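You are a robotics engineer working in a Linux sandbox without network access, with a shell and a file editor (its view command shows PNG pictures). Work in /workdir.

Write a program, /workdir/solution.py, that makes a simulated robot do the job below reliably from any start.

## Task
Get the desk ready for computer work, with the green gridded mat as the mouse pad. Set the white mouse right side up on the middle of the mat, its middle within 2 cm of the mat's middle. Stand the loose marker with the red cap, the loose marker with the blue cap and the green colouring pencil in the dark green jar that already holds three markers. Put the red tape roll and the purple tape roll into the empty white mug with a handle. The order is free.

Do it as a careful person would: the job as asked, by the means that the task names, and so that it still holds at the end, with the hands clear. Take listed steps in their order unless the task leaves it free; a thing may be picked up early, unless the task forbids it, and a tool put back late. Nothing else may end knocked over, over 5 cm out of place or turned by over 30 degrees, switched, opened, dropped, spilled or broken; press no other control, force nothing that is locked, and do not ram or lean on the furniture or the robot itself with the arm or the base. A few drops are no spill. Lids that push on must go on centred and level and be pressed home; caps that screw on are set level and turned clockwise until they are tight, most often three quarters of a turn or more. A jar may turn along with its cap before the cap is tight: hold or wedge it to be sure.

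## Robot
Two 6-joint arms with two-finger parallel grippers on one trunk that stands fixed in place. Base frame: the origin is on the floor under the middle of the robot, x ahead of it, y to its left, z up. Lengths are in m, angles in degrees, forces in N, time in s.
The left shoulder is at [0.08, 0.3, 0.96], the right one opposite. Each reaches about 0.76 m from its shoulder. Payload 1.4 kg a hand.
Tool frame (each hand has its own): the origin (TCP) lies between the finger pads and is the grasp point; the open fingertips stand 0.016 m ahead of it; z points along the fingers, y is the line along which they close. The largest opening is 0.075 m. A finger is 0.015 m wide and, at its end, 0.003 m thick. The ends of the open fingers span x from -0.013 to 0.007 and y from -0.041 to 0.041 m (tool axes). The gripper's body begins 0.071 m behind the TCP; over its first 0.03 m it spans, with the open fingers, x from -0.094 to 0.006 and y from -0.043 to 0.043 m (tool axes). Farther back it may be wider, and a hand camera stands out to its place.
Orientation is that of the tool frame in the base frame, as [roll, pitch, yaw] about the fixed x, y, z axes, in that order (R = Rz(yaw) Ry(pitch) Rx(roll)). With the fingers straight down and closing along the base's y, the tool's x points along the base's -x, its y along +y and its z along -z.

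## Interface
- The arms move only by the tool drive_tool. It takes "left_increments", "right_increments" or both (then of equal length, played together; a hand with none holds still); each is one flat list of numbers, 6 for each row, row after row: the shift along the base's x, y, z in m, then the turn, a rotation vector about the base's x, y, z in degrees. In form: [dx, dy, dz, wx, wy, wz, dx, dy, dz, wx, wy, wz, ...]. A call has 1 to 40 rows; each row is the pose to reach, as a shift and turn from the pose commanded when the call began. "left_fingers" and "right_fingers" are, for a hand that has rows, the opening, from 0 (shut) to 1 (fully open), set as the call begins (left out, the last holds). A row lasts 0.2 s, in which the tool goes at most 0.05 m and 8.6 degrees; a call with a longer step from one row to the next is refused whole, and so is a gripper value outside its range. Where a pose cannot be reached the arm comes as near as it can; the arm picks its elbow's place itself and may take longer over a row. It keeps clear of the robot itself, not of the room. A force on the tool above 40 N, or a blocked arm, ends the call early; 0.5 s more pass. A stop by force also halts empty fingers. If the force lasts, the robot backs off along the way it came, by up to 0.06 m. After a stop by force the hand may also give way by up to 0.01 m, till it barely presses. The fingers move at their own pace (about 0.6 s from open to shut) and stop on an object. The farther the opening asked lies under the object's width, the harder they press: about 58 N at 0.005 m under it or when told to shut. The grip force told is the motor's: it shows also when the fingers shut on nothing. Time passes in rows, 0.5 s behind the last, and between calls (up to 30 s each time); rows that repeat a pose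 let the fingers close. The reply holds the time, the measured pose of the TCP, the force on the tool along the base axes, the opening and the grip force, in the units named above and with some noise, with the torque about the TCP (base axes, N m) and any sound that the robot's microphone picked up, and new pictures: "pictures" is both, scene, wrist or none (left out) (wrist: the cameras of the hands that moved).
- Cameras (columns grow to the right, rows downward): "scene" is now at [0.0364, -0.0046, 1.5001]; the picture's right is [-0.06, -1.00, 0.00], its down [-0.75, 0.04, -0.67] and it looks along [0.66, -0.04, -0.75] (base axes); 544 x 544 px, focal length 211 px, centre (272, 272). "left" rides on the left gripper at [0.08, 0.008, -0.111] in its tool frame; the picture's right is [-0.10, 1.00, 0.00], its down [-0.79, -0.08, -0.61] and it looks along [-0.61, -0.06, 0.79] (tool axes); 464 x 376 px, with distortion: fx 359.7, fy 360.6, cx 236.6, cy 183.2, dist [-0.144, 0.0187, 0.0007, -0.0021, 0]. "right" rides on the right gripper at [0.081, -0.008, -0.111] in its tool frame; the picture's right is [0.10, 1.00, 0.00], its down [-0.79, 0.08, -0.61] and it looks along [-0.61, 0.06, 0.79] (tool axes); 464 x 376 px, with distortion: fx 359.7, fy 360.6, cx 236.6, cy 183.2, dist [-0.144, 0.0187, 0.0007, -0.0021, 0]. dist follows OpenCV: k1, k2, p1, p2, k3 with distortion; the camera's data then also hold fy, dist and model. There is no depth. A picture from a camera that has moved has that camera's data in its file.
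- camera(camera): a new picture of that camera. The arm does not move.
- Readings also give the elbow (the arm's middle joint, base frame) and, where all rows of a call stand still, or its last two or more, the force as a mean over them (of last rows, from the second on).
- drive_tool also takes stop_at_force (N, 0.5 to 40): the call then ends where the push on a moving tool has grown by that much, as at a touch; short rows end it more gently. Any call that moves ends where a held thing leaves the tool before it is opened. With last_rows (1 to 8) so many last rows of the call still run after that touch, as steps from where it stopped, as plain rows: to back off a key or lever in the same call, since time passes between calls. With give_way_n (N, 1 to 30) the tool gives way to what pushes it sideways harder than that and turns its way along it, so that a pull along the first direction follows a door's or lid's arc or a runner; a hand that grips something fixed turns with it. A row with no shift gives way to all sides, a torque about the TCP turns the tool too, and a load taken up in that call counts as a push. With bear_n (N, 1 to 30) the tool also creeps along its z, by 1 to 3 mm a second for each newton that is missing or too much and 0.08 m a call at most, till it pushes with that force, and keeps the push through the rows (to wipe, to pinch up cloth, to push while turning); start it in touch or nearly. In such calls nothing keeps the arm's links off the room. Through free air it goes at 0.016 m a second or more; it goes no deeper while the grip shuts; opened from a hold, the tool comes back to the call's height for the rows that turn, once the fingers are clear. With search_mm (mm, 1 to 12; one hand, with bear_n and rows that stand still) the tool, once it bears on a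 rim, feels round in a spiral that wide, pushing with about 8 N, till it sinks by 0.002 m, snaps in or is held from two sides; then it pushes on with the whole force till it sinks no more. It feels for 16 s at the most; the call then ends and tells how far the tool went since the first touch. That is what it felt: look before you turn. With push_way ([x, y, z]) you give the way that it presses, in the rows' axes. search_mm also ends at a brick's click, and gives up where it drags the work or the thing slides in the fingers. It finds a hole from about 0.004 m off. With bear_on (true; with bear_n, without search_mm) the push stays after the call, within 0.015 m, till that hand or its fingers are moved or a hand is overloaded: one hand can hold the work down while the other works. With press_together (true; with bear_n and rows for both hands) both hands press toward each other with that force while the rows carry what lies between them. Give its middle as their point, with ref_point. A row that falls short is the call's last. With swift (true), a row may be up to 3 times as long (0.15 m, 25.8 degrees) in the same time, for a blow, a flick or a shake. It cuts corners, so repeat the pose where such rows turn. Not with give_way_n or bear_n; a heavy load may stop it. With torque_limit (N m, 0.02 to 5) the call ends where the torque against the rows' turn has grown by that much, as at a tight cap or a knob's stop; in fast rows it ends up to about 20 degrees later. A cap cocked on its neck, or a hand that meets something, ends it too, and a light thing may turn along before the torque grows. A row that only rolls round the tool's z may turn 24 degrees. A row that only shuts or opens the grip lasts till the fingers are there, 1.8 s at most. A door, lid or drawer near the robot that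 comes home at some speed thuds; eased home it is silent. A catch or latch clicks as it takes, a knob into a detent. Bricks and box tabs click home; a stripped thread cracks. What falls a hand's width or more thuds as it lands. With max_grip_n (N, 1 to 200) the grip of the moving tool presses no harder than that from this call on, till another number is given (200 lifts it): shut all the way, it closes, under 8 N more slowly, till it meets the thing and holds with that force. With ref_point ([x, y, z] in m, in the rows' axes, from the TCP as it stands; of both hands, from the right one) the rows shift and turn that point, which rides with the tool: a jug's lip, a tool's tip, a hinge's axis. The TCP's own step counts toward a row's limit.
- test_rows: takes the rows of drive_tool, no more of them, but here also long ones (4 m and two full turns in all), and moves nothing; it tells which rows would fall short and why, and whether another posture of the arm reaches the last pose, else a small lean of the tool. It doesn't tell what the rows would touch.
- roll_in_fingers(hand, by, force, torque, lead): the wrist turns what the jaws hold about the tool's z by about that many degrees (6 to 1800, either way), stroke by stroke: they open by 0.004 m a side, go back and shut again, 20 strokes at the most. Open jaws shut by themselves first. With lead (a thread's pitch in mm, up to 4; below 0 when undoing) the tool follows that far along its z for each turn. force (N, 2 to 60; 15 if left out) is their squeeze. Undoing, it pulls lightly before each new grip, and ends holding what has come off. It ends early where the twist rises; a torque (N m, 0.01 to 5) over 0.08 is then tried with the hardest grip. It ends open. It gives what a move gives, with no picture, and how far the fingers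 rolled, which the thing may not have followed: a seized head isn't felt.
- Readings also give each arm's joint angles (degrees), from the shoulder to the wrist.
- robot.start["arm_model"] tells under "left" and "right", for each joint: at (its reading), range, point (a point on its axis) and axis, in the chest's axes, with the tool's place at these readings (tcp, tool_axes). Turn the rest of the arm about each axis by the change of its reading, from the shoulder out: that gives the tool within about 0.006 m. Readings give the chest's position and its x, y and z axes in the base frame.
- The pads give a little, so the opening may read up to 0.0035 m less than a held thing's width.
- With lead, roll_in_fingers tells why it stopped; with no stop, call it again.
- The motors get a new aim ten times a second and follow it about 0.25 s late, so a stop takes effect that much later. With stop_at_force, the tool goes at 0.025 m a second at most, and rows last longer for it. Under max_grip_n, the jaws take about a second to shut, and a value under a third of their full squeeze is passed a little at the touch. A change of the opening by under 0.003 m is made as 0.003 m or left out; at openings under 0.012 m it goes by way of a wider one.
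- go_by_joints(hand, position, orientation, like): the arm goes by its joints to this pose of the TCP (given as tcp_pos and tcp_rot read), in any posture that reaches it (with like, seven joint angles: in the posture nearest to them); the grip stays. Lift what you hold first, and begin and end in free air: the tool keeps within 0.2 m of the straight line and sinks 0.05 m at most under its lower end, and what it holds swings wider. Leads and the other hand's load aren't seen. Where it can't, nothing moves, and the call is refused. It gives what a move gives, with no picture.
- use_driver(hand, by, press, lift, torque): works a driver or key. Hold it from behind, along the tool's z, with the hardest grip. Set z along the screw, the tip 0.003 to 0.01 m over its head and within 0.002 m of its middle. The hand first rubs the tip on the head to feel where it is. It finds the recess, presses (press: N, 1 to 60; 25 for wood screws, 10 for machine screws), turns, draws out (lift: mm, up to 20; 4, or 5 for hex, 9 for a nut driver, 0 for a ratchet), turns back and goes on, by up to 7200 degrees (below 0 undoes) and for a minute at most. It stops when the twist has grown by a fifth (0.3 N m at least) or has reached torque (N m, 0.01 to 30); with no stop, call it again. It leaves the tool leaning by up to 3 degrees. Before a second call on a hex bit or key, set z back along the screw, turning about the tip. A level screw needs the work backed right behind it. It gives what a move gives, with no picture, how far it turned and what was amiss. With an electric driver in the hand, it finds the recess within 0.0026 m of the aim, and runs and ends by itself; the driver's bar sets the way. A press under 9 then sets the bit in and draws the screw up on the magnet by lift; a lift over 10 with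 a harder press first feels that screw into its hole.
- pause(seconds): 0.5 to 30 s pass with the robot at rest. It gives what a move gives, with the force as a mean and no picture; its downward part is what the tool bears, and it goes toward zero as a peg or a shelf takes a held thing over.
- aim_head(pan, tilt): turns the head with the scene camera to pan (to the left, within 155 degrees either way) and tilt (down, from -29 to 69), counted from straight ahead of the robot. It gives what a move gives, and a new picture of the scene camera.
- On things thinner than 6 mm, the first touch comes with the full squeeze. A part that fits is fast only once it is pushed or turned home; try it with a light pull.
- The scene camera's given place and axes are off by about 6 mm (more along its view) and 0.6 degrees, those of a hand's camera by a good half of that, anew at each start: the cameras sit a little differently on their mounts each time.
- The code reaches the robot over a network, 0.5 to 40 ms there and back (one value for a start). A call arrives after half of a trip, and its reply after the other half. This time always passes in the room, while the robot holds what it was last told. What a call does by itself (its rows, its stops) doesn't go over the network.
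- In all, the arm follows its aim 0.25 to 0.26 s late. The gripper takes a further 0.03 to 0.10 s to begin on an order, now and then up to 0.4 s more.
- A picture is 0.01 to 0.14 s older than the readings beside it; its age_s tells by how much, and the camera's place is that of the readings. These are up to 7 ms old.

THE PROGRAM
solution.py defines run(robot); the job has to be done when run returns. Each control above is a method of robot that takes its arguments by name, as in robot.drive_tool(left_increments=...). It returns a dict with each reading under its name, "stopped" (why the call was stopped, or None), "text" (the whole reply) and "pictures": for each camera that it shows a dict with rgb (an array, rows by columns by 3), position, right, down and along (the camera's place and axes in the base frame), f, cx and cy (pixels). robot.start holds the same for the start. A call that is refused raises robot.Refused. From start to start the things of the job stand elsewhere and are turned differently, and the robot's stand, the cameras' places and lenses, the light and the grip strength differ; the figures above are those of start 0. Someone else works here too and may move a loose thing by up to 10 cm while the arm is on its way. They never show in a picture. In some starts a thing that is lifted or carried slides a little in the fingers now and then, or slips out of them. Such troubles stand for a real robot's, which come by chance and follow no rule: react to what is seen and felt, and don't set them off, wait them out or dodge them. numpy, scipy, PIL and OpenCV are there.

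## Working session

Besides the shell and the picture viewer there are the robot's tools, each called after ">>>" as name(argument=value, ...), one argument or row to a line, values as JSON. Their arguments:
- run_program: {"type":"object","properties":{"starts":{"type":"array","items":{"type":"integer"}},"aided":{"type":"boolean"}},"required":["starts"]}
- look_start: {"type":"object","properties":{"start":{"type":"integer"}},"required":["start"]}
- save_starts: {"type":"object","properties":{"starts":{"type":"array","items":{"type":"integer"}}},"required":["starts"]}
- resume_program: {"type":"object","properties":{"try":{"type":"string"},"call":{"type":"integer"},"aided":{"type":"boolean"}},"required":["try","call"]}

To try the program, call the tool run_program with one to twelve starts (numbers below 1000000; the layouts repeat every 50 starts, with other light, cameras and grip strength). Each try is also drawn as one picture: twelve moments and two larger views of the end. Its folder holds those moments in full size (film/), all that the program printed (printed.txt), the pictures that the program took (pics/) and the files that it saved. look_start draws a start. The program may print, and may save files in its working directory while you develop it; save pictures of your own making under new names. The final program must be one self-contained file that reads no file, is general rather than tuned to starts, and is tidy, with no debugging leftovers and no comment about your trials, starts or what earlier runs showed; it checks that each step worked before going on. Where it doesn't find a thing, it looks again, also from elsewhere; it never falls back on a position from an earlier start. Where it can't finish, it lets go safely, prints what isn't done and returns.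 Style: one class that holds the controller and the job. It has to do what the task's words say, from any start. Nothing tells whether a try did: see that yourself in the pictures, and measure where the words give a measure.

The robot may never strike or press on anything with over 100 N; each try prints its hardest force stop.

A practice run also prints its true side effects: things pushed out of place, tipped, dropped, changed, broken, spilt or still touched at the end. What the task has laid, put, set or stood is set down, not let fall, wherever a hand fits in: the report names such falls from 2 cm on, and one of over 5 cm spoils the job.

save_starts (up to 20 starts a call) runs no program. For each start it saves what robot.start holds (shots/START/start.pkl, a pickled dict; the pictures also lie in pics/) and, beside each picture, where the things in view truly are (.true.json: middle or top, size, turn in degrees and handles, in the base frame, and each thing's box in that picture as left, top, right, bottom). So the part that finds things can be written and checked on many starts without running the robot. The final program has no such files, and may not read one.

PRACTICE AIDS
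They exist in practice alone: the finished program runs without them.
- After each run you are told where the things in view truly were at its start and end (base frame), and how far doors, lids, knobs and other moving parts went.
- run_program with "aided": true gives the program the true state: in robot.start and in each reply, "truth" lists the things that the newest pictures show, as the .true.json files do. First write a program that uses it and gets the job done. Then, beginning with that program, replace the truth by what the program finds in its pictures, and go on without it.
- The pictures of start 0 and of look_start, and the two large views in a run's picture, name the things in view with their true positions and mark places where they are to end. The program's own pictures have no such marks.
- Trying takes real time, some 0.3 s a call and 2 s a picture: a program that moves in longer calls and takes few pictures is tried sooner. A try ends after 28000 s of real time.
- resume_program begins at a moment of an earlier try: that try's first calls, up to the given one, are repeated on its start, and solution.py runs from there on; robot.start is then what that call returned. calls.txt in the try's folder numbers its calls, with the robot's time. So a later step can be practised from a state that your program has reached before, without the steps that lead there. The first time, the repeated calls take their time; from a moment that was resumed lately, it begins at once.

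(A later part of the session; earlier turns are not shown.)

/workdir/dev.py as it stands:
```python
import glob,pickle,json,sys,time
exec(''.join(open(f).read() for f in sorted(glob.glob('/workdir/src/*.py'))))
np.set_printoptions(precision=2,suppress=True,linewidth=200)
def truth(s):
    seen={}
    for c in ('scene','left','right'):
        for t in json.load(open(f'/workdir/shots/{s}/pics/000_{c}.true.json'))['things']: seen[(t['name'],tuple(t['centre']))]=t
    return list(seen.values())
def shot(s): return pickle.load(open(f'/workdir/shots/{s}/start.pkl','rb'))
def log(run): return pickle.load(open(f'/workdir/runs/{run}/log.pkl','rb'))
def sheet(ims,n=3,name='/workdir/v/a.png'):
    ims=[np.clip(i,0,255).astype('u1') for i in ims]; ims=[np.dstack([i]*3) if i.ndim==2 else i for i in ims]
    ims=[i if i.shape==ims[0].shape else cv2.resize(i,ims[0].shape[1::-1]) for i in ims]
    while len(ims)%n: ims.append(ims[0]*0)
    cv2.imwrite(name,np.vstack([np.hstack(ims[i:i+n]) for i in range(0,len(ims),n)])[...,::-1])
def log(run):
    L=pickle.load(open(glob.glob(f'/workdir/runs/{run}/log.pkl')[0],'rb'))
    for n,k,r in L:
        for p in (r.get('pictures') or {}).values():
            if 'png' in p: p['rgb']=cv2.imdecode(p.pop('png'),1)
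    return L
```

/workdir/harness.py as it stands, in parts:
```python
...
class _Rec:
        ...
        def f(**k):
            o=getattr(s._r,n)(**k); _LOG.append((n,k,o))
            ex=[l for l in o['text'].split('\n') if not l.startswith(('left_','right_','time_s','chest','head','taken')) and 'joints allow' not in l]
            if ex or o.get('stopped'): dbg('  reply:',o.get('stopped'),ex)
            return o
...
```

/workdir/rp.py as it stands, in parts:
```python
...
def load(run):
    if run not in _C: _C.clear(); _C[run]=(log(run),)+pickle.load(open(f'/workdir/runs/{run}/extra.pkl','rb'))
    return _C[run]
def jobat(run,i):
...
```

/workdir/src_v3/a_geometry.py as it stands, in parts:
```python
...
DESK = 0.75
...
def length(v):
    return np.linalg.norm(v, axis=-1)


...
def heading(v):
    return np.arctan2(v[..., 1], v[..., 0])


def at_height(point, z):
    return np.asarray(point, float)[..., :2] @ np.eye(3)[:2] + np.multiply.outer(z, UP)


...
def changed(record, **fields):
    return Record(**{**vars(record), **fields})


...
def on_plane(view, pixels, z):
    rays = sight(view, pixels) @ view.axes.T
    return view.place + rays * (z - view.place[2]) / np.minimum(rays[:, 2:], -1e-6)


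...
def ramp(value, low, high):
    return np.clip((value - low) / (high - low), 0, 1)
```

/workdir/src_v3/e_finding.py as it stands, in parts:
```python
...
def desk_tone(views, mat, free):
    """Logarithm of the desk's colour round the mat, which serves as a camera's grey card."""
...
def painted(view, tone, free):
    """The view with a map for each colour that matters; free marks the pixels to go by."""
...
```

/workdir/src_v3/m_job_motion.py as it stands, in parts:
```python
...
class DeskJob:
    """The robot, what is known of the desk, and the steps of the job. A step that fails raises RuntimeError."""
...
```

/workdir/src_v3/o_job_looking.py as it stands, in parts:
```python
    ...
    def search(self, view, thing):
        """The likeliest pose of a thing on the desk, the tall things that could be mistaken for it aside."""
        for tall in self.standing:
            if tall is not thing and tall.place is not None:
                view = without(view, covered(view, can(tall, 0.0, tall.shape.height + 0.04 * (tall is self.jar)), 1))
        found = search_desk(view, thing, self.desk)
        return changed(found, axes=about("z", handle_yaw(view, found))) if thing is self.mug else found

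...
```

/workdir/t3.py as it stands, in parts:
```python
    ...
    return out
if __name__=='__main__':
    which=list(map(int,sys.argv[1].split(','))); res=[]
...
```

```bash
cd /workdir && cat src/p_*.py; cat harness.py; cat rp.py; cat summ.sh; cat fin.py
```

```text
    # ---- planning

    def deliveries(self, arm, thing, hold):
        """The strokes that bring a held thing to where it belongs."""
        if thing.vessel is self.mug:
            floor = VESSEL_FLOOR + ROLL.height * sum(other.done for other in self.loose if other.vessel is self.mug)
            return mug_strokes(arm, hold, self.mug, floor, self.solids(thing, self.mug))
        if thing.vessel is self.jar:
            return jar_strokes(arm, hold, self.jar, self.solids(thing, self.jar) + solids_of(self.jar)[:1])
        ahead = self.desk.axes[:, 0] * np.copysign(1, self.desk.axes[:, 0] @ thing.axes[:, 0])
        swings = np.radians(np.arange(-40, 41, 10))
        return lay_strokes(arm, hold, at_height(self.mat, MAT_TOP), heading(ahead) + swings, (swings / 0.3) ** 2,
                           self.solids(thing))

    def direct_grasp(self, arm, thing):
        """The best grasp after which the same hand can deliver the thing, or None."""
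        options, tried = [], set()
        for grasp in grasps_of(arm, thing, self.solids(thing)):
            hold = hold_of(thing.shape, grasp)
            style = tuple(np.round(np.r_[hold.place[:2] / 0.01, hold.axes[0, 2] / 0.05]))
            if style not in tried:
                tried.add(style)
                stroke = cheapest(self.deliveries(arm, thing, hold))
                options += [changed(grasp, cost=grasp.cost + stroke.cost, relay=None)] if stroke else []
            if len(options) > 7 or len(tried) > 23:
                break
        return min(options, key=lambda grasp: grasp.cost, default=None)

    def mat_strokes(self, arm, thing, hold, taker):
        """Ways to lay a held thing anywhere on the mat, and how awkward each leaves it for the taker."""
        x, y, yaws = combinations(np.linspace(-0.08, 0.08, 5), np.linspace(-0.06, 0.06, 5), np.arange(24) * np.pi / 12).T
        spots = at_height(self.mat, MAT_TOP) + at_height(np.c_[x, y], 0.0) @ about("z", self.mat[2]).T
        far = np.array([length((spots - each.base)[:, :2]) for each in (arm, taker)])
        askew = np.sin(yaws - heading(spots - taker.base)) * thing.shape.half[0]
        awkward = 30 * (ramp(far.max(0), 0.4, 1.4) + ramp(far.min(0), 0.3, -0.2)) + (askew / 0.03) ** 2 + 5 * np.hypot(x, y)
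        return lay_strokes(arm, hold, spots, yaws, 0.0, self.solids(thing)), awkward

    def relay_stroke(self, arm, thing, hold, taker):
        """The best way to lay a held thing on the mat from where the taker can deliver it, or None."""
        strokes, awkward = self.mat_strokes(arm, thing, hold, taker)
        options = []
        for _ in range(4):
            stroke = cheapest(strokes, awkward)
            if stroke is None or any(option.cost < stroke.cost + 7 for option in options):
                break
            onward = self.direct_grasp(taker, changed(thing, place=stroke.places[-1] + stroke.axes @ hold.place,
                                                      axes=stroke.axes @ hold.axes))
            options += [changed(stroke, cost=stroke.cost + onward.cost)] if onward else []
            unlike = length(strokes.places[:, -1] - stroke.places[-1]) + 0.1 * apart(strokes.axes, stroke.axes)
            awkward = awkward + 15 * ramp(unlike, 0.08, 0.0)
        return min(options, key=lambda stroke: stroke.cost, default=None)

    def relay_grasp(self, arm, thing, taker):
        """The best grasp to lay a thing on the mat for the taker, or None."""
        for grasp in grasps_of(arm, thing, self.solids(thing), near_end=False)[:24:8]:
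            stroke = self.relay_stroke(arm, thing, hold_of(thing.shape, grasp), taker)
            if stroke:
                return changed(grasp, cost=grasp.cost + stroke.cost + 3, relay=taker)
        return None

    def plan(self, thing):
        """The best grasp on a thing; its relay is the arm that takes over on the mat, if one has to."""
        options = [grasp for grasp in (self.direct_grasp(arm, thing) for arm in self.arms) if grasp]
        if thing.relays < 2 + thing.failures and not any(grasp.cost < 7 for grasp in options):
            options += filter(None, (self.relay_grasp(arm, thing, taker) for arm in self.arms for taker in self.arms))
        if not options:
            raise RuntimeError(f"there is no way to take hold of the {thing.name}")
        return min(options, key=lambda grasp: grasp.cost)

    # ---- handling

    def carry(self, arm, hold):
        arm.hold, arm.load = hold, load_of(hold.shape, hold.place, hold.axes) if hold else NO_LOAD

    def holds(self, arm):
        """Whether the fingers, shut on a thing, still have something between them."""
        return arm.hold is not None and self.width(arm) > 0.002

    def holds_well(self, arm):
        """Whether the fingers are as far apart as what they should hold."""
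        return self.holds(arm) and arm.hold.shape.pinched[0] < self.width(arm) < arm.hold.shape.pinched[1]

    def check_hold(self, arm, thing):
        if not self.holds_well(arm):
            raise RuntimeError(f"the {thing.name} is not properly in the hand")

    def release(self, arm, opening):
        self.grip(arm, opening)
        self.carry(arm, None)

    def reach_for(self, thing):
        """Hold a hand over a thing and see exactly how it lies; returns the grasp."""
        for _ in range(4):
            grasp = self.plan(thing)
            self.park(self.other(grasp.arm))
            self.move(grasp.arm, grasp.hover, opening=grasp.opening)
            before = changed(thing)
            self.measure(self.close_view(grasp.arm), thing)
            if length(thing.place - before.place + (thing.axes - before.axes) @ grasp.place) < 0.007:
                return grasp
        raise RuntimeError(f"the {thing.name} does not lie still")

    def pick(self, thing, grasp):
        arm, axes = grasp.arm, thing.axes @ grasp.axes
        hover, above, place = approach((thing.place + thing.axes @ grasp.place)[None], axes[None])[0]
        try:
            self.slide(arm, above, axes)
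            self.settle(arm, self.slide(arm, place + 0.015 * UP, axes, step=0.01))
            self.slide(arm, place - 0.0015 * min(thing.failures, 2) * UP, axes, step=0.008)
            self.grip(arm, 0.0)
            tool, turned = self.pose(arm)
            hold = hold_of(thing.shape, grasp)
            hold.place[[0, 2]] = ((thing.place - tool) @ turned)[[0, 2]]
            self.carry(arm, hold)
            if self.holds_well(arm):
                thing.place, thing.missed_with = None, []
            else:
                thing.missed_with.append(axes)
                self.release(arm, grasp.opening)
        finally:
            self.slide(arm, above, axes, step=0.01)
            self.slide(arm, hover, axes)
        self.check_hold(arm, thing)

    def lay(self, arm, thing, stroke):
        """Set the held thing down on the mat and let go."""
        if stroke is None:
            raise RuntimeError(f"there is no room for the {thing.name} on the mat")
        hover, above, place = stroke.places
        self.move(arm, stroke.joints[0])
        if not self.holds(arm):
            raise RuntimeError(f"the {thing.name} has slipped out of the hand")
        try:
            self.settle(arm, self.slide(arm, above, stroke.axes))
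            self.lower(arm, place - 0.002 * UP, stroke.axes)
            thing.place, thing.axes = place + stroke.axes @ arm.hold.place, stroke.axes @ arm.hold.axes
            self.release(arm, arm.hold.opening)
        finally:
            self.slide(arm, above, stroke.axes, step=0.012)
            self.slide(arm, hover, stroke.axes)

    def watch(self, arm, stroke):
        """Bring the other hand to where its camera sees the jar and the held pen from the side, if it can."""
        watcher = self.other(arm)
        foot, way = pen_ends(arm.hold)
        pen = stroke.places[0] + (foot - np.outer([0.0, 0.06, 0.11], way)) @ stroke.axes.T
        side = stroke.axes[:, 1] * np.sign(stroke.axes[:, 1] @ (pen[0] - watcher.base))
        q = viewpoint(watcher, np.r_[pen, can(self.jar, 0.05, JAR.height)[::6]], side - 0.5 * UP,
                      self.solids() + [self.outline(arm)], [outline_of(arm, stroke.joints, arm.opening, NO_LOAD)], 0.28)
        watcher.watching = (q is not None and unit(pen[1] - eye_pose(watcher, q)[0]) @ side > 0.8
                            and self.attempt(self.move, watcher, q, opening=FULL_OPENING))
        if not watcher.watching:
            self.park(watcher)

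    def view_of_vessel(self, arm, thing):
        """A close view of the vessel before which the hand stands, without that hand's fingers; None if none is to be had."""
        if thing.vessel is self.mug:
            return self.close_view(arm)
        if not self.other(arm).watching:
            return None
        view, (tool, axes) = self.close_view(self.other(arm)), self.pose(arm)
        return without(view, covered(view, tool + finger_points(arm.opening, FINGER_PROFILE[:, 0]) @ axes.T))

    def line_up(self, arm, thing, blocked):
        """Bring the held thing before its vessel and measure both; returns a stroke unlike the blocked ones."""
        stroke = None
        for _ in range(4):
            strokes = self.deliveries(arm, thing, arm.hold)
            extra = likeness(strokes.axes, blocked) + (15 * apart(strokes.axes, stroke.axes) if stroke else 0)
            last, stroke = stroke, cheapest(strokes, extra)
            if stroke is None:
                raise RuntimeError(f"the {thing.name} cannot be brought into the {thing.vessel.name}")
            if last and length(stroke.places - last.places).max() < 0.012 and apart(stroke.axes, last.axes) < 0.1:
                self.settle(arm, self.slide(arm, stroke.places[0], stroke.axes, step=0.01))
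                return stroke
            if thing.vessel is self.jar:
                self.watch(arm, stroke)
            self.move(arm, stroke.joints[0])
            self.settle(arm, stroke.joints[0])
            view = self.view_of_vessel(arm, thing)
            self.check_hold(arm, thing)
            if view is None:
                return stroke
            self.measure(self.measure_hold(view, arm, thing), thing.vessel)
        raise RuntimeError(f"the {thing.name} does not stay before the {thing.vessel.name}")

    def put_in(self, arm, thing):
        """Lower the held thing into its vessel and let go; where it sticks, try from another side."""
        blocked = []
        while arm.hold and len(blocked) < 3:
            stroke = self.line_up(arm, thing, blocked)
            way_out = list(stroke.places[-2::-1])
            try:
                self.slide(arm, stroke.places[-2], stroke.axes, step=0.008)
                if self.lower(arm, stroke.places[-1], stroke.axes) < 0.023 + 0.006 * len(blocked):
                    self.release(arm, thing.shape.released)
                    if thing.vessel is self.jar:
                        way_out = [stroke.places[-1] + 0.04 * unit(at_height(-stroke.axes[:, 2], 0.5))]
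            finally:
                for place in way_out:
                    self.slide(arm, place, stroke.axes, step=0.012)
            blocked.append(stroke.axes)
        if arm.hold:
            raise RuntimeError(f"the {thing.name} does not go into the {thing.vessel.name}")

    def put_away(self, thing):
        """Bring one thing to its place, or to the mat for another grasp."""
        if thing.vessel and thing.vessel.place is None:
            self.inspect(thing.vessel)
        if thing.place is None:
            thing.done = bool(thing.vessel) and is_in(thing, self.inspect(thing.vessel))
            if thing.done:
                return
            self.seek(thing)
        grasp = self.reach_for(thing)
        arm = grasp.arm
        self.pick(thing, grasp)
        if grasp.relay:
            thing.relays += 1
            self.lay(arm, thing, self.relay_stroke(arm, thing, arm.hold, grasp.relay))
        elif thing.vessel:
            self.put_in(arm, thing)
            if not (is_in(thing, self.view_of_vessel(arm, thing)) or is_in(thing, self.inspect(thing.vessel))):
                raise RuntimeError(f"the {thing.name} is not to be seen in the {thing.vessel.name}")
            thing.done = True
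        else:
            self.lay(arm, thing, cheapest(self.deliveries(arm, thing, arm.hold)))
            self.measure(self.close_view(arm), thing)
            if length((thing.place - self.mat)[:2]) > 0.008:
                raise RuntimeError("the mouse is off the middle of the mat")
            thing.done = True

    def lay_aside(self, arm, thing):
        self.park(self.other(arm))
        self.lay(arm, thing, cheapest(*self.mat_strokes(arm, thing, arm.hold, arm)))

    def lay_below(self, arm):
        """Set the held thing down straight under the hand."""
        place, axes = self.pose(arm)
        bottom = place[2] + (arm.load[:, :3] @ axes[2] - arm.load[:, 3]).min()
        self.lower(arm, place - (bottom - DESK) * UP, axes)
        self.release(arm, arm.hold.opening)
        self.slide(arm, place, axes)

    def recover(self, thing):
        """Empty the hands after a step has failed."""
        for arm in self.arms:
            for _ in range(3):
                if self.holds(arm) and not self.attempt(self.lay_aside, arm, thing):
                    self.survey([])
            if self.holds(arm):
                self.lay_below(arm)
            elif arm.hold:
                self.release(arm, arm.hold.opening)

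    # ---- the whole job

    def attempt(self, step, *arguments, **options):
        """Run a step and tell whether it worked."""
        try:
            step(*arguments, **options)
            return True
        except (RuntimeError, ValueError, self.robot.Refused) as error:
            print(f"Trouble: {error}.")
            return False

    def pending(self):
        return [thing for thing in self.loose if not thing.done and thing.failures < 6]

    def check_result(self):
        """Take up again whatever is not in its place after all."""
        self.survey(self.loose)
        for thing in self.loose:
            if thing.done and thing.place is not None:
                thing.done = thing is self.mouse and length((thing.place - self.mat)[:2]) < 0.014
                thing.failures += not thing.done

    def tidy(self):
        self.calibrate()
        for vessel in (self.jar, self.mug):
            self.attempt(self.inspect, vessel)
        while self.pending():
            thing = min(self.pending(), key=lambda thing: thing.failures // 3)
            self.survey(self.pending())
            if not self.attempt(self.put_away, thing):
                thing.failures += 1
                self.recover(thing)
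            if not self.pending():
                self.check_result()

    def work(self):
        self.attempt(self.tidy)
        self.attempt(self.park_both)
        left = [thing.name for thing in self.loose if not thing.done]
        print("Not done: " + ", ".join(left) + "." if left else "The desk is ready.")


def run(robot):
    DeskJob(robot).work()


import pickle as _pk, traceback as _tb, time as _tm, copy as _cp
_LOG=[]; _F=open('dbg.txt','w'); _VIEWS={}; _STATES={}
np.set_printoptions(precision=3,suppress=True,linewidth=200)
def dbg(*a): print(f'[{len(_LOG)-1+_OFF[0]}]',*a,file=_F,flush=True)
_OFF=[0]
class _Rec:
    def __init__(s,r): s._r=r; s.start=r.start; s.Refused=r.Refused; _LOG.append(('start',{},r.start))
    def __getattr__(s,n):
        def f(**k):
            o=getattr(s._r,n)(**k); _LOG.append((n,k,o))
            ex=[l for l in o['text'].split('\n') if not l.startswith(('left_','right_','time_s','chest','head','taken')) and 'joints allow' not in l]
            if ex or o.get('stopped'): dbg('  reply:',o.get('stopped'),ex)
            return o
        return f
def _save():
    for n,k,r in _LOG:
        for p in (r.get('pictures') or {}).values():
            if 'rgb' in p: p['png']=cv2.imencode('.png',p.pop('rgb'))[1]
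    _pk.dump(_LOG,open('log.pkl','wb')); _pk.dump((_VIEWS,_STATES),open('extra.pkl','wb'))
_NAMES={'pen':('paint marker','colouring pencil'),'roll':('washi tape roll',),'mouse':('wireless mouse',),'jar':('marker jar',),'mug':('blank mug',)}
def _terr(t):
    T=[u for u in _LOG[-1][2].get('truth',[]) if u['name'] in _NAMES.get(t.shape.kind,())]
    if not T: return ''
    P=[np.array(u['centre'])-(level(np.radians(u['yaw']))*.0185 if t.shape is MUG else 0) for u in T]
    return 'err '+str((min([t.place-p for p in P],key=length)*1000).round().astype(int))
def mm(v): return (np.asarray(v)*1000).round().astype(int)
def _wrap(owner,name,after=None,before=None):
    f=owner[name] if isinstance(owner,dict) else getattr(owner,name)
    def g(*a,**k):
        if before: before(*a,**k)
        t0=_tm.time(); r=f(*a,**k)
        if after: after(r,_tm.time()-t0,*a,**k)
        return r
    owner.__setitem__(name,g) if isinstance(owner,dict) else setattr(owner,name,g)
def _state(j):
    d={k:v for k,v in vars(j).items() if k not in('robot','reply')}
    keep=[a.lens.rgb for a in j.arms]
    for a in j.arms: a.lens.rgb=None
    b=_pk.dumps(d)
    for a,r in zip(j.arms,keep): a.lens.rgb=r
    return b
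def _unstate(j,b):
    d=_pk.loads(b); ref=j.standing+j.loose; vars(j).update(d)
    for t,r in zip(j.standing+j.loose,ref): t.shape=r.shape
    for a in j.arms:
        a.lens.rgb=np.zeros((376,464,3),'f4')
        if a.hold: a.hold.shape=[t.shape for t in ref if t.shape.kind==a.hold.shape.kind and t.shape.radius==a.hold.shape.radius][0]
G=globals()
_wrap(G,'search_desk',lambda r,dt,v,t,d: (t.place is None or length(t.place-r.place)>.008 or r.score<t.shape.sure+.05) and (r.score>.6*t.shape.sure or not t.done) and dbg(f'   desk {t.name[-12:]} {r.score:.2f}',mm(r.place[:2]),round(np.degrees(heading(r.axes[:,0]))),_terr(r)))
_wrap(G,'search_near',lambda r,dt,v,t,m,s: s>1 and dbg(f'   near {t.name[-12:]} {r.score:.2f} shift',mm(r.place-t.place),f'{np.degrees(apart(r.axes,t.axes)):.1f}deg',_terr(r)) or (s<=1 and r.score<.5 and dbg(f'   still {t.name} {r.score:.2f}')))
_wrap(G,'colour_within',lambda r,dt,v,t: dbg(f'   within {t.name} {r*1e4:.2f}'))
_wrap(G,'find_desk',lambda r,dt,*a: dbg('desk',[np.r_[mm(b.place[:2]@b.axes[:2,:2]-b.half),mm(b.place[:2]@b.axes[:2,:2]+b.half)].tolist() for b in [r[0]]+r[1][2:]],np.degrees(heading(r[0].axes[:,0])).round(1)))
_wrap(G,'fit_arm',lambda r,dt,a,S,sh=None: sh is not None and dbg('fit',a.hand,len(S),np.degrees(r[:6]).round(1),'hand',(r[18:]*1000).round(1),'resid',(1000*length(arm_misfit(a,S,r)[:,:3])).round(1)))
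_wrap(G,'find_path',lambda r,dt,*a,**k: (r is None or dt>3) and dbg('   path',None if r is None else len(r),a[4],f'{dt:.1f}s'))
def _keepview(r,dt,j,*a): _VIEWS[len(_LOG)-1]=(r.place,r.axes,_state(j))
_wrap(DeskJob,'hand_view',_keepview); _wrap(DeskJob,'head_view',_keepview)
_wrap(DeskJob,'calibrate_head',lambda r,dt,j: dbg('mat',mm(j.mat[:2]),np.degrees(j.mat[2]).round(1),j.head_error))
_wrap(DeskJob,'follow_mat',lambda r,dt,j,v: r and dbg('MAT MOVED',j.mat))
def _sv(j,things): _STATES[len(_LOG)-1+_OFF[0]]=_state(j); dbg('survey t=',j.reply['time_s'])
_wrap(DeskJob,'survey',before=_sv)
_wrap(DeskJob,'plan',lambda g,dt,j,t: dbg(f' plan {t.name} {g.arm.hand} cost {g.cost:.1f} relay {g.relay and g.relay.hand} {dt:.0f}s z',(t.axes@g.axes)[:,2].round(2)))
_wrap(DeskJob,'grip',lambda r,dt,j,a,o: dbg(f'  grip {o:.3f} -> {j.width(a)}',mm(j.pose(a)[0]),j.reply[a.hand+'_wrist_force']))
_wrap(DeskJob,'lower',lambda r,dt,j,a,p,R: dbg('  lower left',mm(j.pose(a)[0]-p),j.reply[a.hand+'_wrist_force']))
_wrap(DeskJob,'line_up',lambda r,dt,j,a,t,b: dbg(f'  lined up cost {r.cost:.1f}',mm(r.places[-1]),r.axes[:,2].round(2),'hold',mm(a.hold.place),'err',mm(j.pose(a)[0]-r.places[0])))
_print=print
def _attempt(s,step,*a,**k):
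    try: step(*a,**k); return True
    except (RuntimeError,s.robot.Refused) as e: _print(f'Trouble: {e}.'); dbg('TROUBLE',e,[f.name for f in _tb.extract_tb(e.__traceback__) if f.name not in('g','_attempt')]); return False
DeskJob.attempt=_attempt
def main(robot):
    j=DeskJob(robot)
    if 'STATE' in G:
        import base64; _OFF[0]=STATE_AT; _unstate(j,base64.b64decode(STATE)); j.calibrate=lambda:None
        _i=j.inspect; n=[0]
        def once(v):
            n[0]+=1
            if n[0]>2: return _i(v)
        j.inspect=once
    j.work(); dbg('end t=',j.reply['time_s'])
def run(robot):
    try: main(_Rec(robot))
    except Exception: print(_tb.format_exc()[-1500:]); dbg(_tb.format_exc())
    finally: _save()
from dev import *
_C={}
def load(run):
    if run not in _C: _C.clear(); _C[run]=(log(run),)+pickle.load(open(f'/workdir/runs/{run}/extra.pkl','rb'))
    return _C[run]
def jobat(run,i):
    L,V,S=load(run); j=DeskJob(Record(start=L[0][2] if 'arm_model' in L[0][2] and len(L[0][2].get('pictures') or {})==3 else shot(0))); cur={}
    for n,k,o in L[:i+1]: cur={**cur,**o}
    j.reply=cur; pl,ax,b=V[i]; d=pickle.loads(b); ref=j.standing+j.loose; vars(j).update(d)
    for t,r in zip(j.standing+j.loose,ref): t.shape=r.shape; t.colours=r.colours
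    for a in j.arms:
        a.lens.rgb=np.zeros((376,464,3),'f4'); a.error=np.r_[a.error,np.zeros(len(ERROR_SPREAD)-len(a.error))]
        if a.hold: a.hold.shape=min([t.shape for t in ref],key=lambda s:abs(s.radius-a.hold.shape.radius))
    c,p=list(L[i][2]['pictures'].items())[0]; v=changed(make_view(p),place=pl,axes=ax)
    if c=='scene': f=robot_mask(v,j.arms,[j.joints(a) for a in j.arms]); v=painted(v,desk_tone([v],j.mat,f),f) if j.mat is not None else v; a=None
    else: a=j.arms[c=='right']; v=painted(v,a.tone,finger_mask(a,j.width(a))) if a.tone is not None else v
    return j,v,a
def zoom(v,centre,z,things,size=460,img=None):
    c=project(v,centre); M=np.array([[z,0,size/2-z*c[0]],[0,z,size/2-z*c[1]]]); im=cv2.warpAffine(np.float32(v.rgb if img is None else img),M,(size,size),flags=cv2.INTER_CUBIC).clip(0,255).astype('u1')
    for t,col in zip(things,[(255,255,0),(0,255,255),(255,0,255),(255,128,0)]):
        pts=edges_of(t.shape,((v.place-t.place)@t.axes)[None])[0][0]@t.axes.T+t.place
        for p in project(v,pts)*z+M[:,2]: cv2.circle(im,tuple(np.round(p*4).clip(-9999,9999).astype(int).tolist()),5,col,-1,cv2.LINE_AA,2)
    return im
def heldof(j,a,t):
    p,R=j.pose(a); return changed(t,place=p+R@a.hold.place,axes=R@a.hold.axes)
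#!/bin/bash
# short digest of runs
for r in "$@"; do echo "== $r $(tail -1 runs/$r/printed.txt) $(tail -1 runs/$r/dbg.txt)"; grep -h "TROUBLE\|MAT MOVED\|path None 0.01\|Traceback\|Error" runs/$r/dbg.txt | cut -c1-190; grep -h " plan " runs/$r/dbg.txt | awk '{for(i=1;i<=NF;i++) if($i=="cost") printf "%s:%s%s%s ", substr($(i-3),1,3), substr($(i-1),1,1), ($(i+3)=="None"?"":">" substr($(i+3),1,1)), $(i+1)} END{print ""}'; grep -A1 "lined up" runs/$r/dbg.txt | grep "lower left" | sed 's/.*lower left \[\([^]]*\)\].*/\1/' | awk '{printf "%s ",$3} END{print "left"}'; grep -h "within" runs/$r/dbg.txt | awk '{printf "%s ",$NF} END{print "within"}'; done
# last seen true places (aided runs), relative to vessel
from dev import *
for run in sys.argv[1:]:
    L=pickle.load(open(f'runs/{run}/log.pkl','rb')); last={}; 
    for i,(n,k,o) in enumerate(L):
        T=o.get('truth') or []
        if not o.get('pictures'): continue
        for nm in ('blank mug','marker jar','washi tape roll','paint marker','colouring pencil'):
            U=[t for t in T if t['name']==nm]
            if nm=='blank mug' and U: mug=np.array(U[0]['centre'])-level(np.radians(U[0]['yaw']))*.0185
            if nm=='marker jar' and U: jar=np.array(U[0]['centre'])
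            if nm=='washi tape roll':
                U=[t for t in U if length((t['centre']-mug)[:2])<.04]
                if len(U)>=len(last.get(nm,[])): last[nm]=U
            if nm in('paint marker','colouring pencil'):
                U=[t for t in U if length((t['centre']-jar)[:2])<.05]
                if len(U)>=len(last.get(nm,[])): last[nm]=U
    print(run,{k[-6:]:[round(t['centre'][2],3) for t in v] for k,v in last.items()})
```

```bash
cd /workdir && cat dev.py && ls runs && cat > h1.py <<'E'
from rp import *
import glob,os
for run in sorted(os.listdir('runs')):
    if not os.path.exists(f'runs/{run}/extra.pkl') or run[:3]<'010': continue
    L,V,S=load(run)
    idx=[i for i in V if L[i][0]=='aim_head']
    i=idx[8]
    j,v,a=jobat(run,idx[-1])
    p=on_plane(v,np.array([[v.centre[0],v.rgb.shape[0]-1]]),DESK)[0]
    d=j.desk
    print(run,v.rgb.shape[:2],v.focus[0].round(),v.place.round(3),'tilt',np.degrees(np.arcsin(-v.axes[2,2])).round(1),'bottom',length(p[:2]).round(3),'mat',length(j.mat[:2]).round(3),'bear',np.degrees(j.bearing).round(),'desk',((d.place@d.axes)[0]+np.array([-1,1])*d.half[0]).round(3),'matx',(at_height(j.mat,0)@d.axes)[0].round(3),np.degrees(heading(d.axes[:,0])).round())
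E
python3 h1.py
```

```text
import glob,pickle,json,sys,time
exec(''.join(open(f).read() for f in sorted(glob.glob('/workdir/src/*.py'))))
np.set_printoptions(precision=2,suppress=True,linewidth=200)
def truth(s):
    seen={}
    for c in ('scene','left','right'):
        for t in json.load(open(f'/workdir/shots/{s}/pics/000_{c}.true.json'))['things']: seen[(t['name'],tuple(t['centre']))]=t
    return list(seen.values())
def shot(s): return pickle.load(open(f'/workdir/shots/{s}/start.pkl','rb'))
def log(run): return pickle.load(open(f'/workdir/runs/{run}/log.pkl','rb'))
def sheet(ims,n=3,name='/workdir/v/a.png'):
    ims=[np.clip(i,0,255).astype('u1') for i in ims]; ims=[np.dstack([i]*3) if i.ndim==2 else i for i in ims]
    ims=[i if i.shape==ims[0].shape else cv2.resize(i,ims[0].shape[1::-1]) for i in ims]
    while len(ims)%n: ims.append(ims[0]*0)
    cv2.imwrite(name,np.vstack([np.hstack(ims[i:i+n]) for i in range(0,len(ims),n)])[...,::-1])
def log(run):
    L=pickle.load(open(glob.glob(f'/workdir/runs/{run}/log.pkl')[0],'rb'))
    for n,k,r in L:
        for p in (r.get('pictures') or {}).values():
            if 'png' in p: p['rgb']=cv2.imdecode(p.pop('png'),1)
    return L
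003_start0
004_start14
004_start2
005_start2
006_start2
007_start2
008_start12
008_start21
008_start5
008_start9
009_start13
009_start18
009_start4
009_start72
009_start76
009_start9
010_start18
010_start54
010_start76
010_start9
011_start22
011_start23
011_start25
011_start32
011_start76
011_start9
012_start23
012_start51
012_start53
012_start56
012_start9
013_start57
013_start58
013_start60
013_start61
013_start64
013_start65
013_start66
013_start67
010_start18 (544, 544) 254.0 [ 0.06 -0.    1.54] tilt 25.7 bottom 0.306 mat 0.528 bear -1.0 desk [0.39 0.76] matx 0.528 -0.0
010_start54 (544, 544) 259.0 [0.04 0.   1.54] tilt 25.5 bottom 0.302 mat 0.471 bear 0.0 desk [0.34 0.71] matx 0.471 -0.0
010_start76 (544, 544) 236.0 [ 0.05 -0.    1.53] tilt 25.1 bottom 0.276 mat 0.529 bear -1.0 desk [0.39 0.77] matx 0.529 -0.0
010_start9 (544, 544) 203.0 [0.02 0.08 1.54] tilt 25.7 bottom 0.229 mat 0.43 bear 50.0 desk [0.29 0.67] matx 0.429 45.0
011_start22 (544, 544) 268.0 [0.06 0.01 1.53] tilt 25.8 bottom 0.33 mat 0.479 bear 4.0 desk [0.35 0.71] matx 0.478 0.0
011_start23 (544, 544) 266.0 [0.05 0.   1.54] tilt 25.7 bottom 0.316 mat 0.529 bear 4.0 desk [0.39 0.77] matx 0.528 -0.0
011_start25 (544, 544) 230.0 [0.06 0.01 1.53] tilt 25.8 bottom 0.258 mat 0.449 bear 3.0 desk [0.34 0.72] matx 0.448 -0.0
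011_start32 (544, 544) 206.0 [0.04 0.   1.54] tilt 26.3 bottom 0.193 mat 0.481 bear 5.0 desk [0.34 0.72] matx 0.479 -1.0
011_start76 (544, 544) 236.0 [ 0.05 -0.    1.53] tilt 25.0 bottom 0.277 mat 0.529 bear -1.0 desk [0.39 0.77] matx 0.529 -0.0
011_start9 (544, 544) 203.0 [0.02 0.08 1.54] tilt 25.8 bottom 0.227 mat 0.43 bear 50.0 desk [0.29 0.67] matx 0.429 45.0
012_start23 (544, 544) 266.0 [0.05 0.   1.54] tilt 25.7 bottom 0.318 mat 0.529 bear 4.0 desk [0.39 0.77] matx 0.528 -0.0
012_start51 (544, 544) 224.0 [0.05 0.01 1.53] tilt 25.9 bottom 0.244 mat 0.521 bear 6.0 desk [0.39 0.77] matx 0.518 -0.0
012_start53 (544, 544) 231.0 [0.05 0.01 1.54] tilt 26.1 bottom 0.255 mat 0.415 bear 6.0 desk [0.29 0.67] matx 0.412 -0.0
012_start56 (544, 544) 214.0 [0.04 0.01 1.53] tilt 25.9 bottom 0.214 mat 0.485 bear 11.0 desk [0.34 0.71] matx 0.477 0.0
012_start9 (544, 544) 203.0 [0.02 0.08 1.54] tilt 25.8 bottom 0.227 mat 0.43 bear 50.0 desk [0.29 0.67] matx 0.429 45.0
013_start57 (544, 544) 262.0 [ 0.06 -0.01  1.54] tilt 26.1 bottom 0.31 mat 0.428 bear -1.0 desk [0.32 0.66] matx 0.427 -0.0
013_start58 (544, 544) 279.0 [0.04 0.03 1.54] tilt 25.9 bottom 0.328 mat 0.467 bear 15.0 desk [0.34 0.72] matx 0.451 -0.0
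013_start60 (544, 544) 228.0 [0.06 0.01 1.53] tilt 26.1 bottom 0.257 mat 0.479 bear 4.0 desk [0.34 0.71] matx 0.477 -0.0
013_start61 (544, 544) 238.0 [0.05 0.01 1.53] tilt 25.8 bottom 0.271 mat 0.53 bear 4.0 desk [0.39 0.77] matx 0.528 -0.0
013_start64 (544, 544) 242.0 [0.05 0.01 1.54] tilt 26.2 bottom 0.268 mat 0.479 bear 5.0 desk [0.34 0.72] matx 0.478 0.0
013_start65 (544, 544) 224.0 [0.06 0.01 1.53] tilt 26.4 bottom 0.24 mat 0.491 bear 6.0 desk [0.39 0.76] matx 0.488 -0.0
013_start66 (544, 544) 262.0 [0.04 0.02 1.54] tilt 25.8 bottom 0.3 mat 0.447 bear 9.0 desk [0.34 0.72] matx 0.442 0.0
013_start67 (544, 544) 267.0 [ 0.06 -0.01  1.53] tilt 25.6 bottom 0.328 mat 0.479 bear -1.0 desk [0.34 0.71] matx 0.479 -1.0
```

```bash
cd /workdir && cat f1.py; cat e8.py; cat g9.py; cat ed.py
```

```text
from rp import *
import re
rng=np.random.default_rng(1)
for run in sys.argv[1:]:
    out={}
    for line in open(f'runs/{run}/dbg.txt'):
        m=re.match(r'\[(\d+)\]\s+near (.*?) ([\d.]+) shift',line)
        if not m: continue
        i,name,sc=int(m[1]),m[2].strip(),float(m[3]); j,v,a=jobat(run,i)
        t=[t for t in j.standing+j.loose if t.name.endswith(name)][0]
        if t.place is None: continue
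        fs=[]
        for k in range(2):
            d=level(rng.uniform(0,7))*rng.uniform(.035,.1); f=search_near(v,changed(t,place=t.place+d),sliding(t.shape),6)
            if length(f.place-t.place)>.015: fs.append(f.score)
        out.setdefault(t.shape.kind,[]).append((search_near(v,t,sliding(t.shape),6).score,max(fs,default=0)))
    for k,x in out.items(): print(run,k,' '.join(f'{a:.2f}/{b:.2f}' for a,b in x),flush=True)
from rp import *
run,i=sys.argv[1],int(sys.argv[2]); L,V,S=load(run); j,v,a=jobat(run,i); nxt=min(k for k in V if k>i); j2,_,_=jobat(run,nxt)
z=4; c=project(v,at_height(j2.mat,DESK)); M=np.array([[z,0,700-z*c[0]],[0,z,330-z*c[1]]]); im=cv2.warpAffine(v.rgb,M,(1400,600),flags=cv2.INTER_CUBIC).clip(0,255).astype('u1')
f=lambda P:np.round(project(v,P)*z+M[:,2]).astype(np.int32)
for b in [j2.desk]+j2.furniture[2:]:
    cv2.polylines(im,[f(at_height(b.place+at_height(np.array([[1,1],[1,-1],[-1,-1],[-1,1]])*b.half,0)@b.axes.T,DESK))],True,(255,0,255),1)
for t in j2.standing+j2.loose:
    if t.place is not None:
        for p in f(edges_of(t.shape,((v.place-t.place)@t.axes)[None])[0][0]@t.axes.T+t.place): cv2.circle(im,tuple(p.tolist()),1,(255,255,0),-1)
sheet([im],1)
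from dev import *
C=pickle.load(open('/tmp/pencil.pkl','rb')); R={}
for run,i,pos,v,p in C:
    jar=Record(place=p,shape=JAR); reg=can(jar,.11,.165,.045); px=(length(reg.mean(0)-v.place)/v.focus[0])**2*1e4
    m=covered(v,reg,0); sil=covered(v,can(jar,0,JAR.height,JAR.radius+.004),1); g=v.colours['green']>.7; G=v.logs[...,1]; warm=v.logs[...,0]-v.logs[...,1]
    for name,mask in dict(all=m&g,out=m&g&~sil,b7=m&g&(G>-.7),b5=m&g&(G>-.5),w=m&g&(warm<-.35),wb=m&g&(warm<-.35)&(G>-.8)).items(): R.setdefault((name,pos),[]).append(mask.sum()*px)
for k,v in R.items(): print(k,len(v),np.sort(v)[:6] if k[1] else np.sort(v)[-6:])
def sub(f,a,b):
    import glob
    f=glob.glob(f'/workdir/src/{f}*')[0] if '.' not in f else f
    s=open(f).read(); assert a in s,(f,a); open(f,'w').write(s.replace(a,b))
```

```bash
cd /workdir && cat > h2.py <<'E'
# dataset of overview pictures with truth
from rp import *
import os
D=[]
for run in sorted(os.listdir('runs')):
    if not os.path.exists(f'runs/{run}/extra.pkl') or run[:3]<'010': continue
    L,V,S=load(run)
    idx=[i for i in V if L[i][0]=='aim_head'][8:]
    pick=[idx[0],idx[len(idx)//2],idx[-1]]
    for i in pick:
        j,v,a=jobat(run,i)
        if j.desk is None: continue
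        T=L[i][2].get('truth') or []
        D.append(dict(run=run,i=i,rgb=v.rgb.astype('u1'),free=v.logs[...,3]>0.5,view=changed(v,rgb=None,logs=None,colours=None),state=V[i][2],truth=T,mat=j.mat))
pickle.dump(D,open('/tmp/heads.pkl','wb')); print(len(D))
E
python3 h2.py; cat > h3.py <<'E'
from rp import *
import dev
D=pickle.load(open('/tmp/heads.pkl','rb'))
def job(d):
    j=DeskJob(Record(start=shot(0))); ref=j.standing+j.loose; vars(j).update(pickle.loads(d['state']))
    for t,r in zip(j.standing+j.loose,ref): t.shape=r.shape; t.colours=r.colours
    v=changed(d['view'],rgb=d['rgb'].astype('f4')); f=d['free'].astype('f4'); tone=desk_tone([v],j.mat,f)
    return j,painted(v,tone,f),tone
if __name__=='__main__':
  R={}
  for d in D:
    j,v,tone=job(d); t=j.loose[4]
    T=[u for u in d['truth'] if u['name']=='colouring pencil' and u['centre'][2]<.77]
    logs=v.logs[...,:3]; r,g,b=np.moveaxis(logs-tone+[0.16,0,-.09],-1,0); warm,cool,light=r-g,b-g,(r+g+b)/3
    out=[]
    for name,G in dict(a=ramp(cool-.24*warm,-.18,-.42)*ramp(warm,.15,0),b=ramp(cool-.24*warm,-.13,-.30)*ramp(warm,.15,0),c=ramp(cool-.24*warm,-.14,-.26)*ramp(warm,.15,0.03)).items():
        v.colours['green']=G*v.logs[...,3]; f=j.search(v,t); e=min([length((f.place-u['centre'])[:2]) for u in T],default=9)
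        out.append(f'{f.score:.2f}/{min(e*1000,999):3.0f}')
    print(d['run'],d['i'],len(T),*out,flush=True)
E
timeout 560 python3 h3.py
```

```text
69
010_start18 30 1 1.39/  9 1.39/  9 1.38/  9
010_start18 128 1 1.38/  8 1.37/  9 1.38/  9
010_start18 260 0 0.17/999 0.53/999 0.66/999
010_start54 30 1 1.33/  8 1.33/  9 1.33/  8
010_start54 133 1 1.33/  8 1.33/  8 1.33/  8
010_start54 260 0 0.25/999 0.57/999 0.71/999
010_start76 30 1 1.19/  7 1.22/  8 1.22/  8
010_start76 221 1 1.19/  8 1.23/  8 1.23/  8
010_start76 559 0 0.16/999 0.49/999 0.63/999
010_start9 30 1 1.34/  5 1.35/  5 1.35/  6
010_start9 311 1 1.32/  6 1.34/  6 1.34/  6
010_start9 545 1 1.34/  5 1.35/  5 1.34/  5
011_start22 30 1 1.29/  7 1.28/  7 1.27/  7
011_start22 167 1 1.28/  7 1.28/  7 1.27/  7
011_start22 291 0 0.04/999 0.31/999 0.36/999
011_start23 30 1 1.27/ 10 1.26/  8 1.26/  8
011_start23 225 1 1.02/  8 1.03/  9 1.02/  9
011_start23 279 0 0.15/999 0.50/999 0.62/999
011_start25 30 1 1.21/  7 1.26/  7 1.26/  7
011_start25 139 1 1.21/  7 1.26/  7 1.26/  7
011_start25 257 0 0.40/999 0.63/999 0.72/999
011_start32 30 1 1.05/  7 1.15/  7 1.16/  7
011_start32 117 1 0.94/  7 1.04/  7 1.05/  7
011_start32 239 0 0.05/999 0.29/999 0.35/999
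011_start76 30 1 1.17/  9 1.23/  9 1.24/  9
011_start76 130 1 1.17/  9 1.24/  9 1.24/  9
011_start76 247 0 0.02/999 0.27/999 0.34/999
011_start9 30 1 1.35/  5 1.37/  5 1.37/  5
011_start9 354 1 1.02/  8 0.99/  8 0.99/  5
011_start9 538 0 0.12/999 0.42/999 0.57/999
012_start23 30 1 1.31/  8 1.30/  8 1.29/  8
012_start23 174 1 1.30/  8 1.29/  9 1.29/  9
012_start23 294 0 0.15/999 0.49/999 0.62/999
012_start51 30 1 1.34/  8 1.37/  8 1.37/  8
012_start51 142 1 1.32/  8 1.37/  8 1.37/  8
012_start51 270 0 0.02/999 0.34/999 0.40/999
012_start53 30 1 1.38/  8 1.39/  8 1.39/  9
012_start53 119 1 1.39/  8 1.39/  8 1.40/  8
012_start53 233 0 0.24/999 0.64/999 0.80/999
012_start56 30 1 1.26/  7 1.29/  7 1.29/  7
012_start56 135 1 1.26/  7 1.30/  7 1.30/  7
012_start56 260 0 0.13/999 0.47/999 0.58/999
012_start9 31 1 1.33/  6 1.36/  6 1.36/  7
012_start9 167 1 1.33/  6 1.35/  6 1.35/  6
012_start9 307 0 0.16/999 0.47/999 0.54/999
013_start57 30 0 0.07/999 0.44/999 0.51/999
013_start57 125 1 0.06/ 33 0.46/299 0.56/299
013_start57 214 1 0.06/ 30 0.50/299 0.60/299
013_start58 30 1 1.37/  7 1.36/  7 1.36/  7
013_start58 142 1 1.39/  7 1.39/  7 1.39/  7
013_start58 270 0 0.43/999 0.62/999 0.69/999
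013_start60 30 1 1.29/  7 1.33/  7 1.33/  7
013_start60 112 1 1.29/  7 1.33/  7 1.33/  7
013_start60 270 0 0.06/999 0.39/999 0.50/999
013_start61 30 1 1.24/  5 1.25/  5 1.25/  5
013_start61 141 1 1.24/  5 1.25/  5 1.25/  5
013_start61 285 0 0.18/999 0.50/999 0.64/999
013_start64 30 1 1.26/  6 1.28/  7 1.28/  7
013_start64 134 1 1.27/  6 1.29/  7 1.29/  7
013_start64 237 1 0.20/  8 0.50/  8 0.60/  8
013_start65 30 1 1.03/  6 1.17/  5 1.18/  5
013_start65 142 1 1.04/  5 1.17/  5 1.18/  5
013_start65 268 0 0.41/999 0.61/999 0.67/999
013_start66 30 1 1.25/  8 1.27/  9 1.26/  9
013_start66 147 1 1.25/  8 1.27/  9 1.26/  8
013_start66 267 0 0.29/999 0.44/999 0.51/999
013_start67 30 1 1.28/  9 1.28/ 10 1.27/  9
013_start67 135 1 1.28/  9 1.28/ 10 1.27/  9
013_start67 263 0 0.13/999 0.48/999 0.60/999
```

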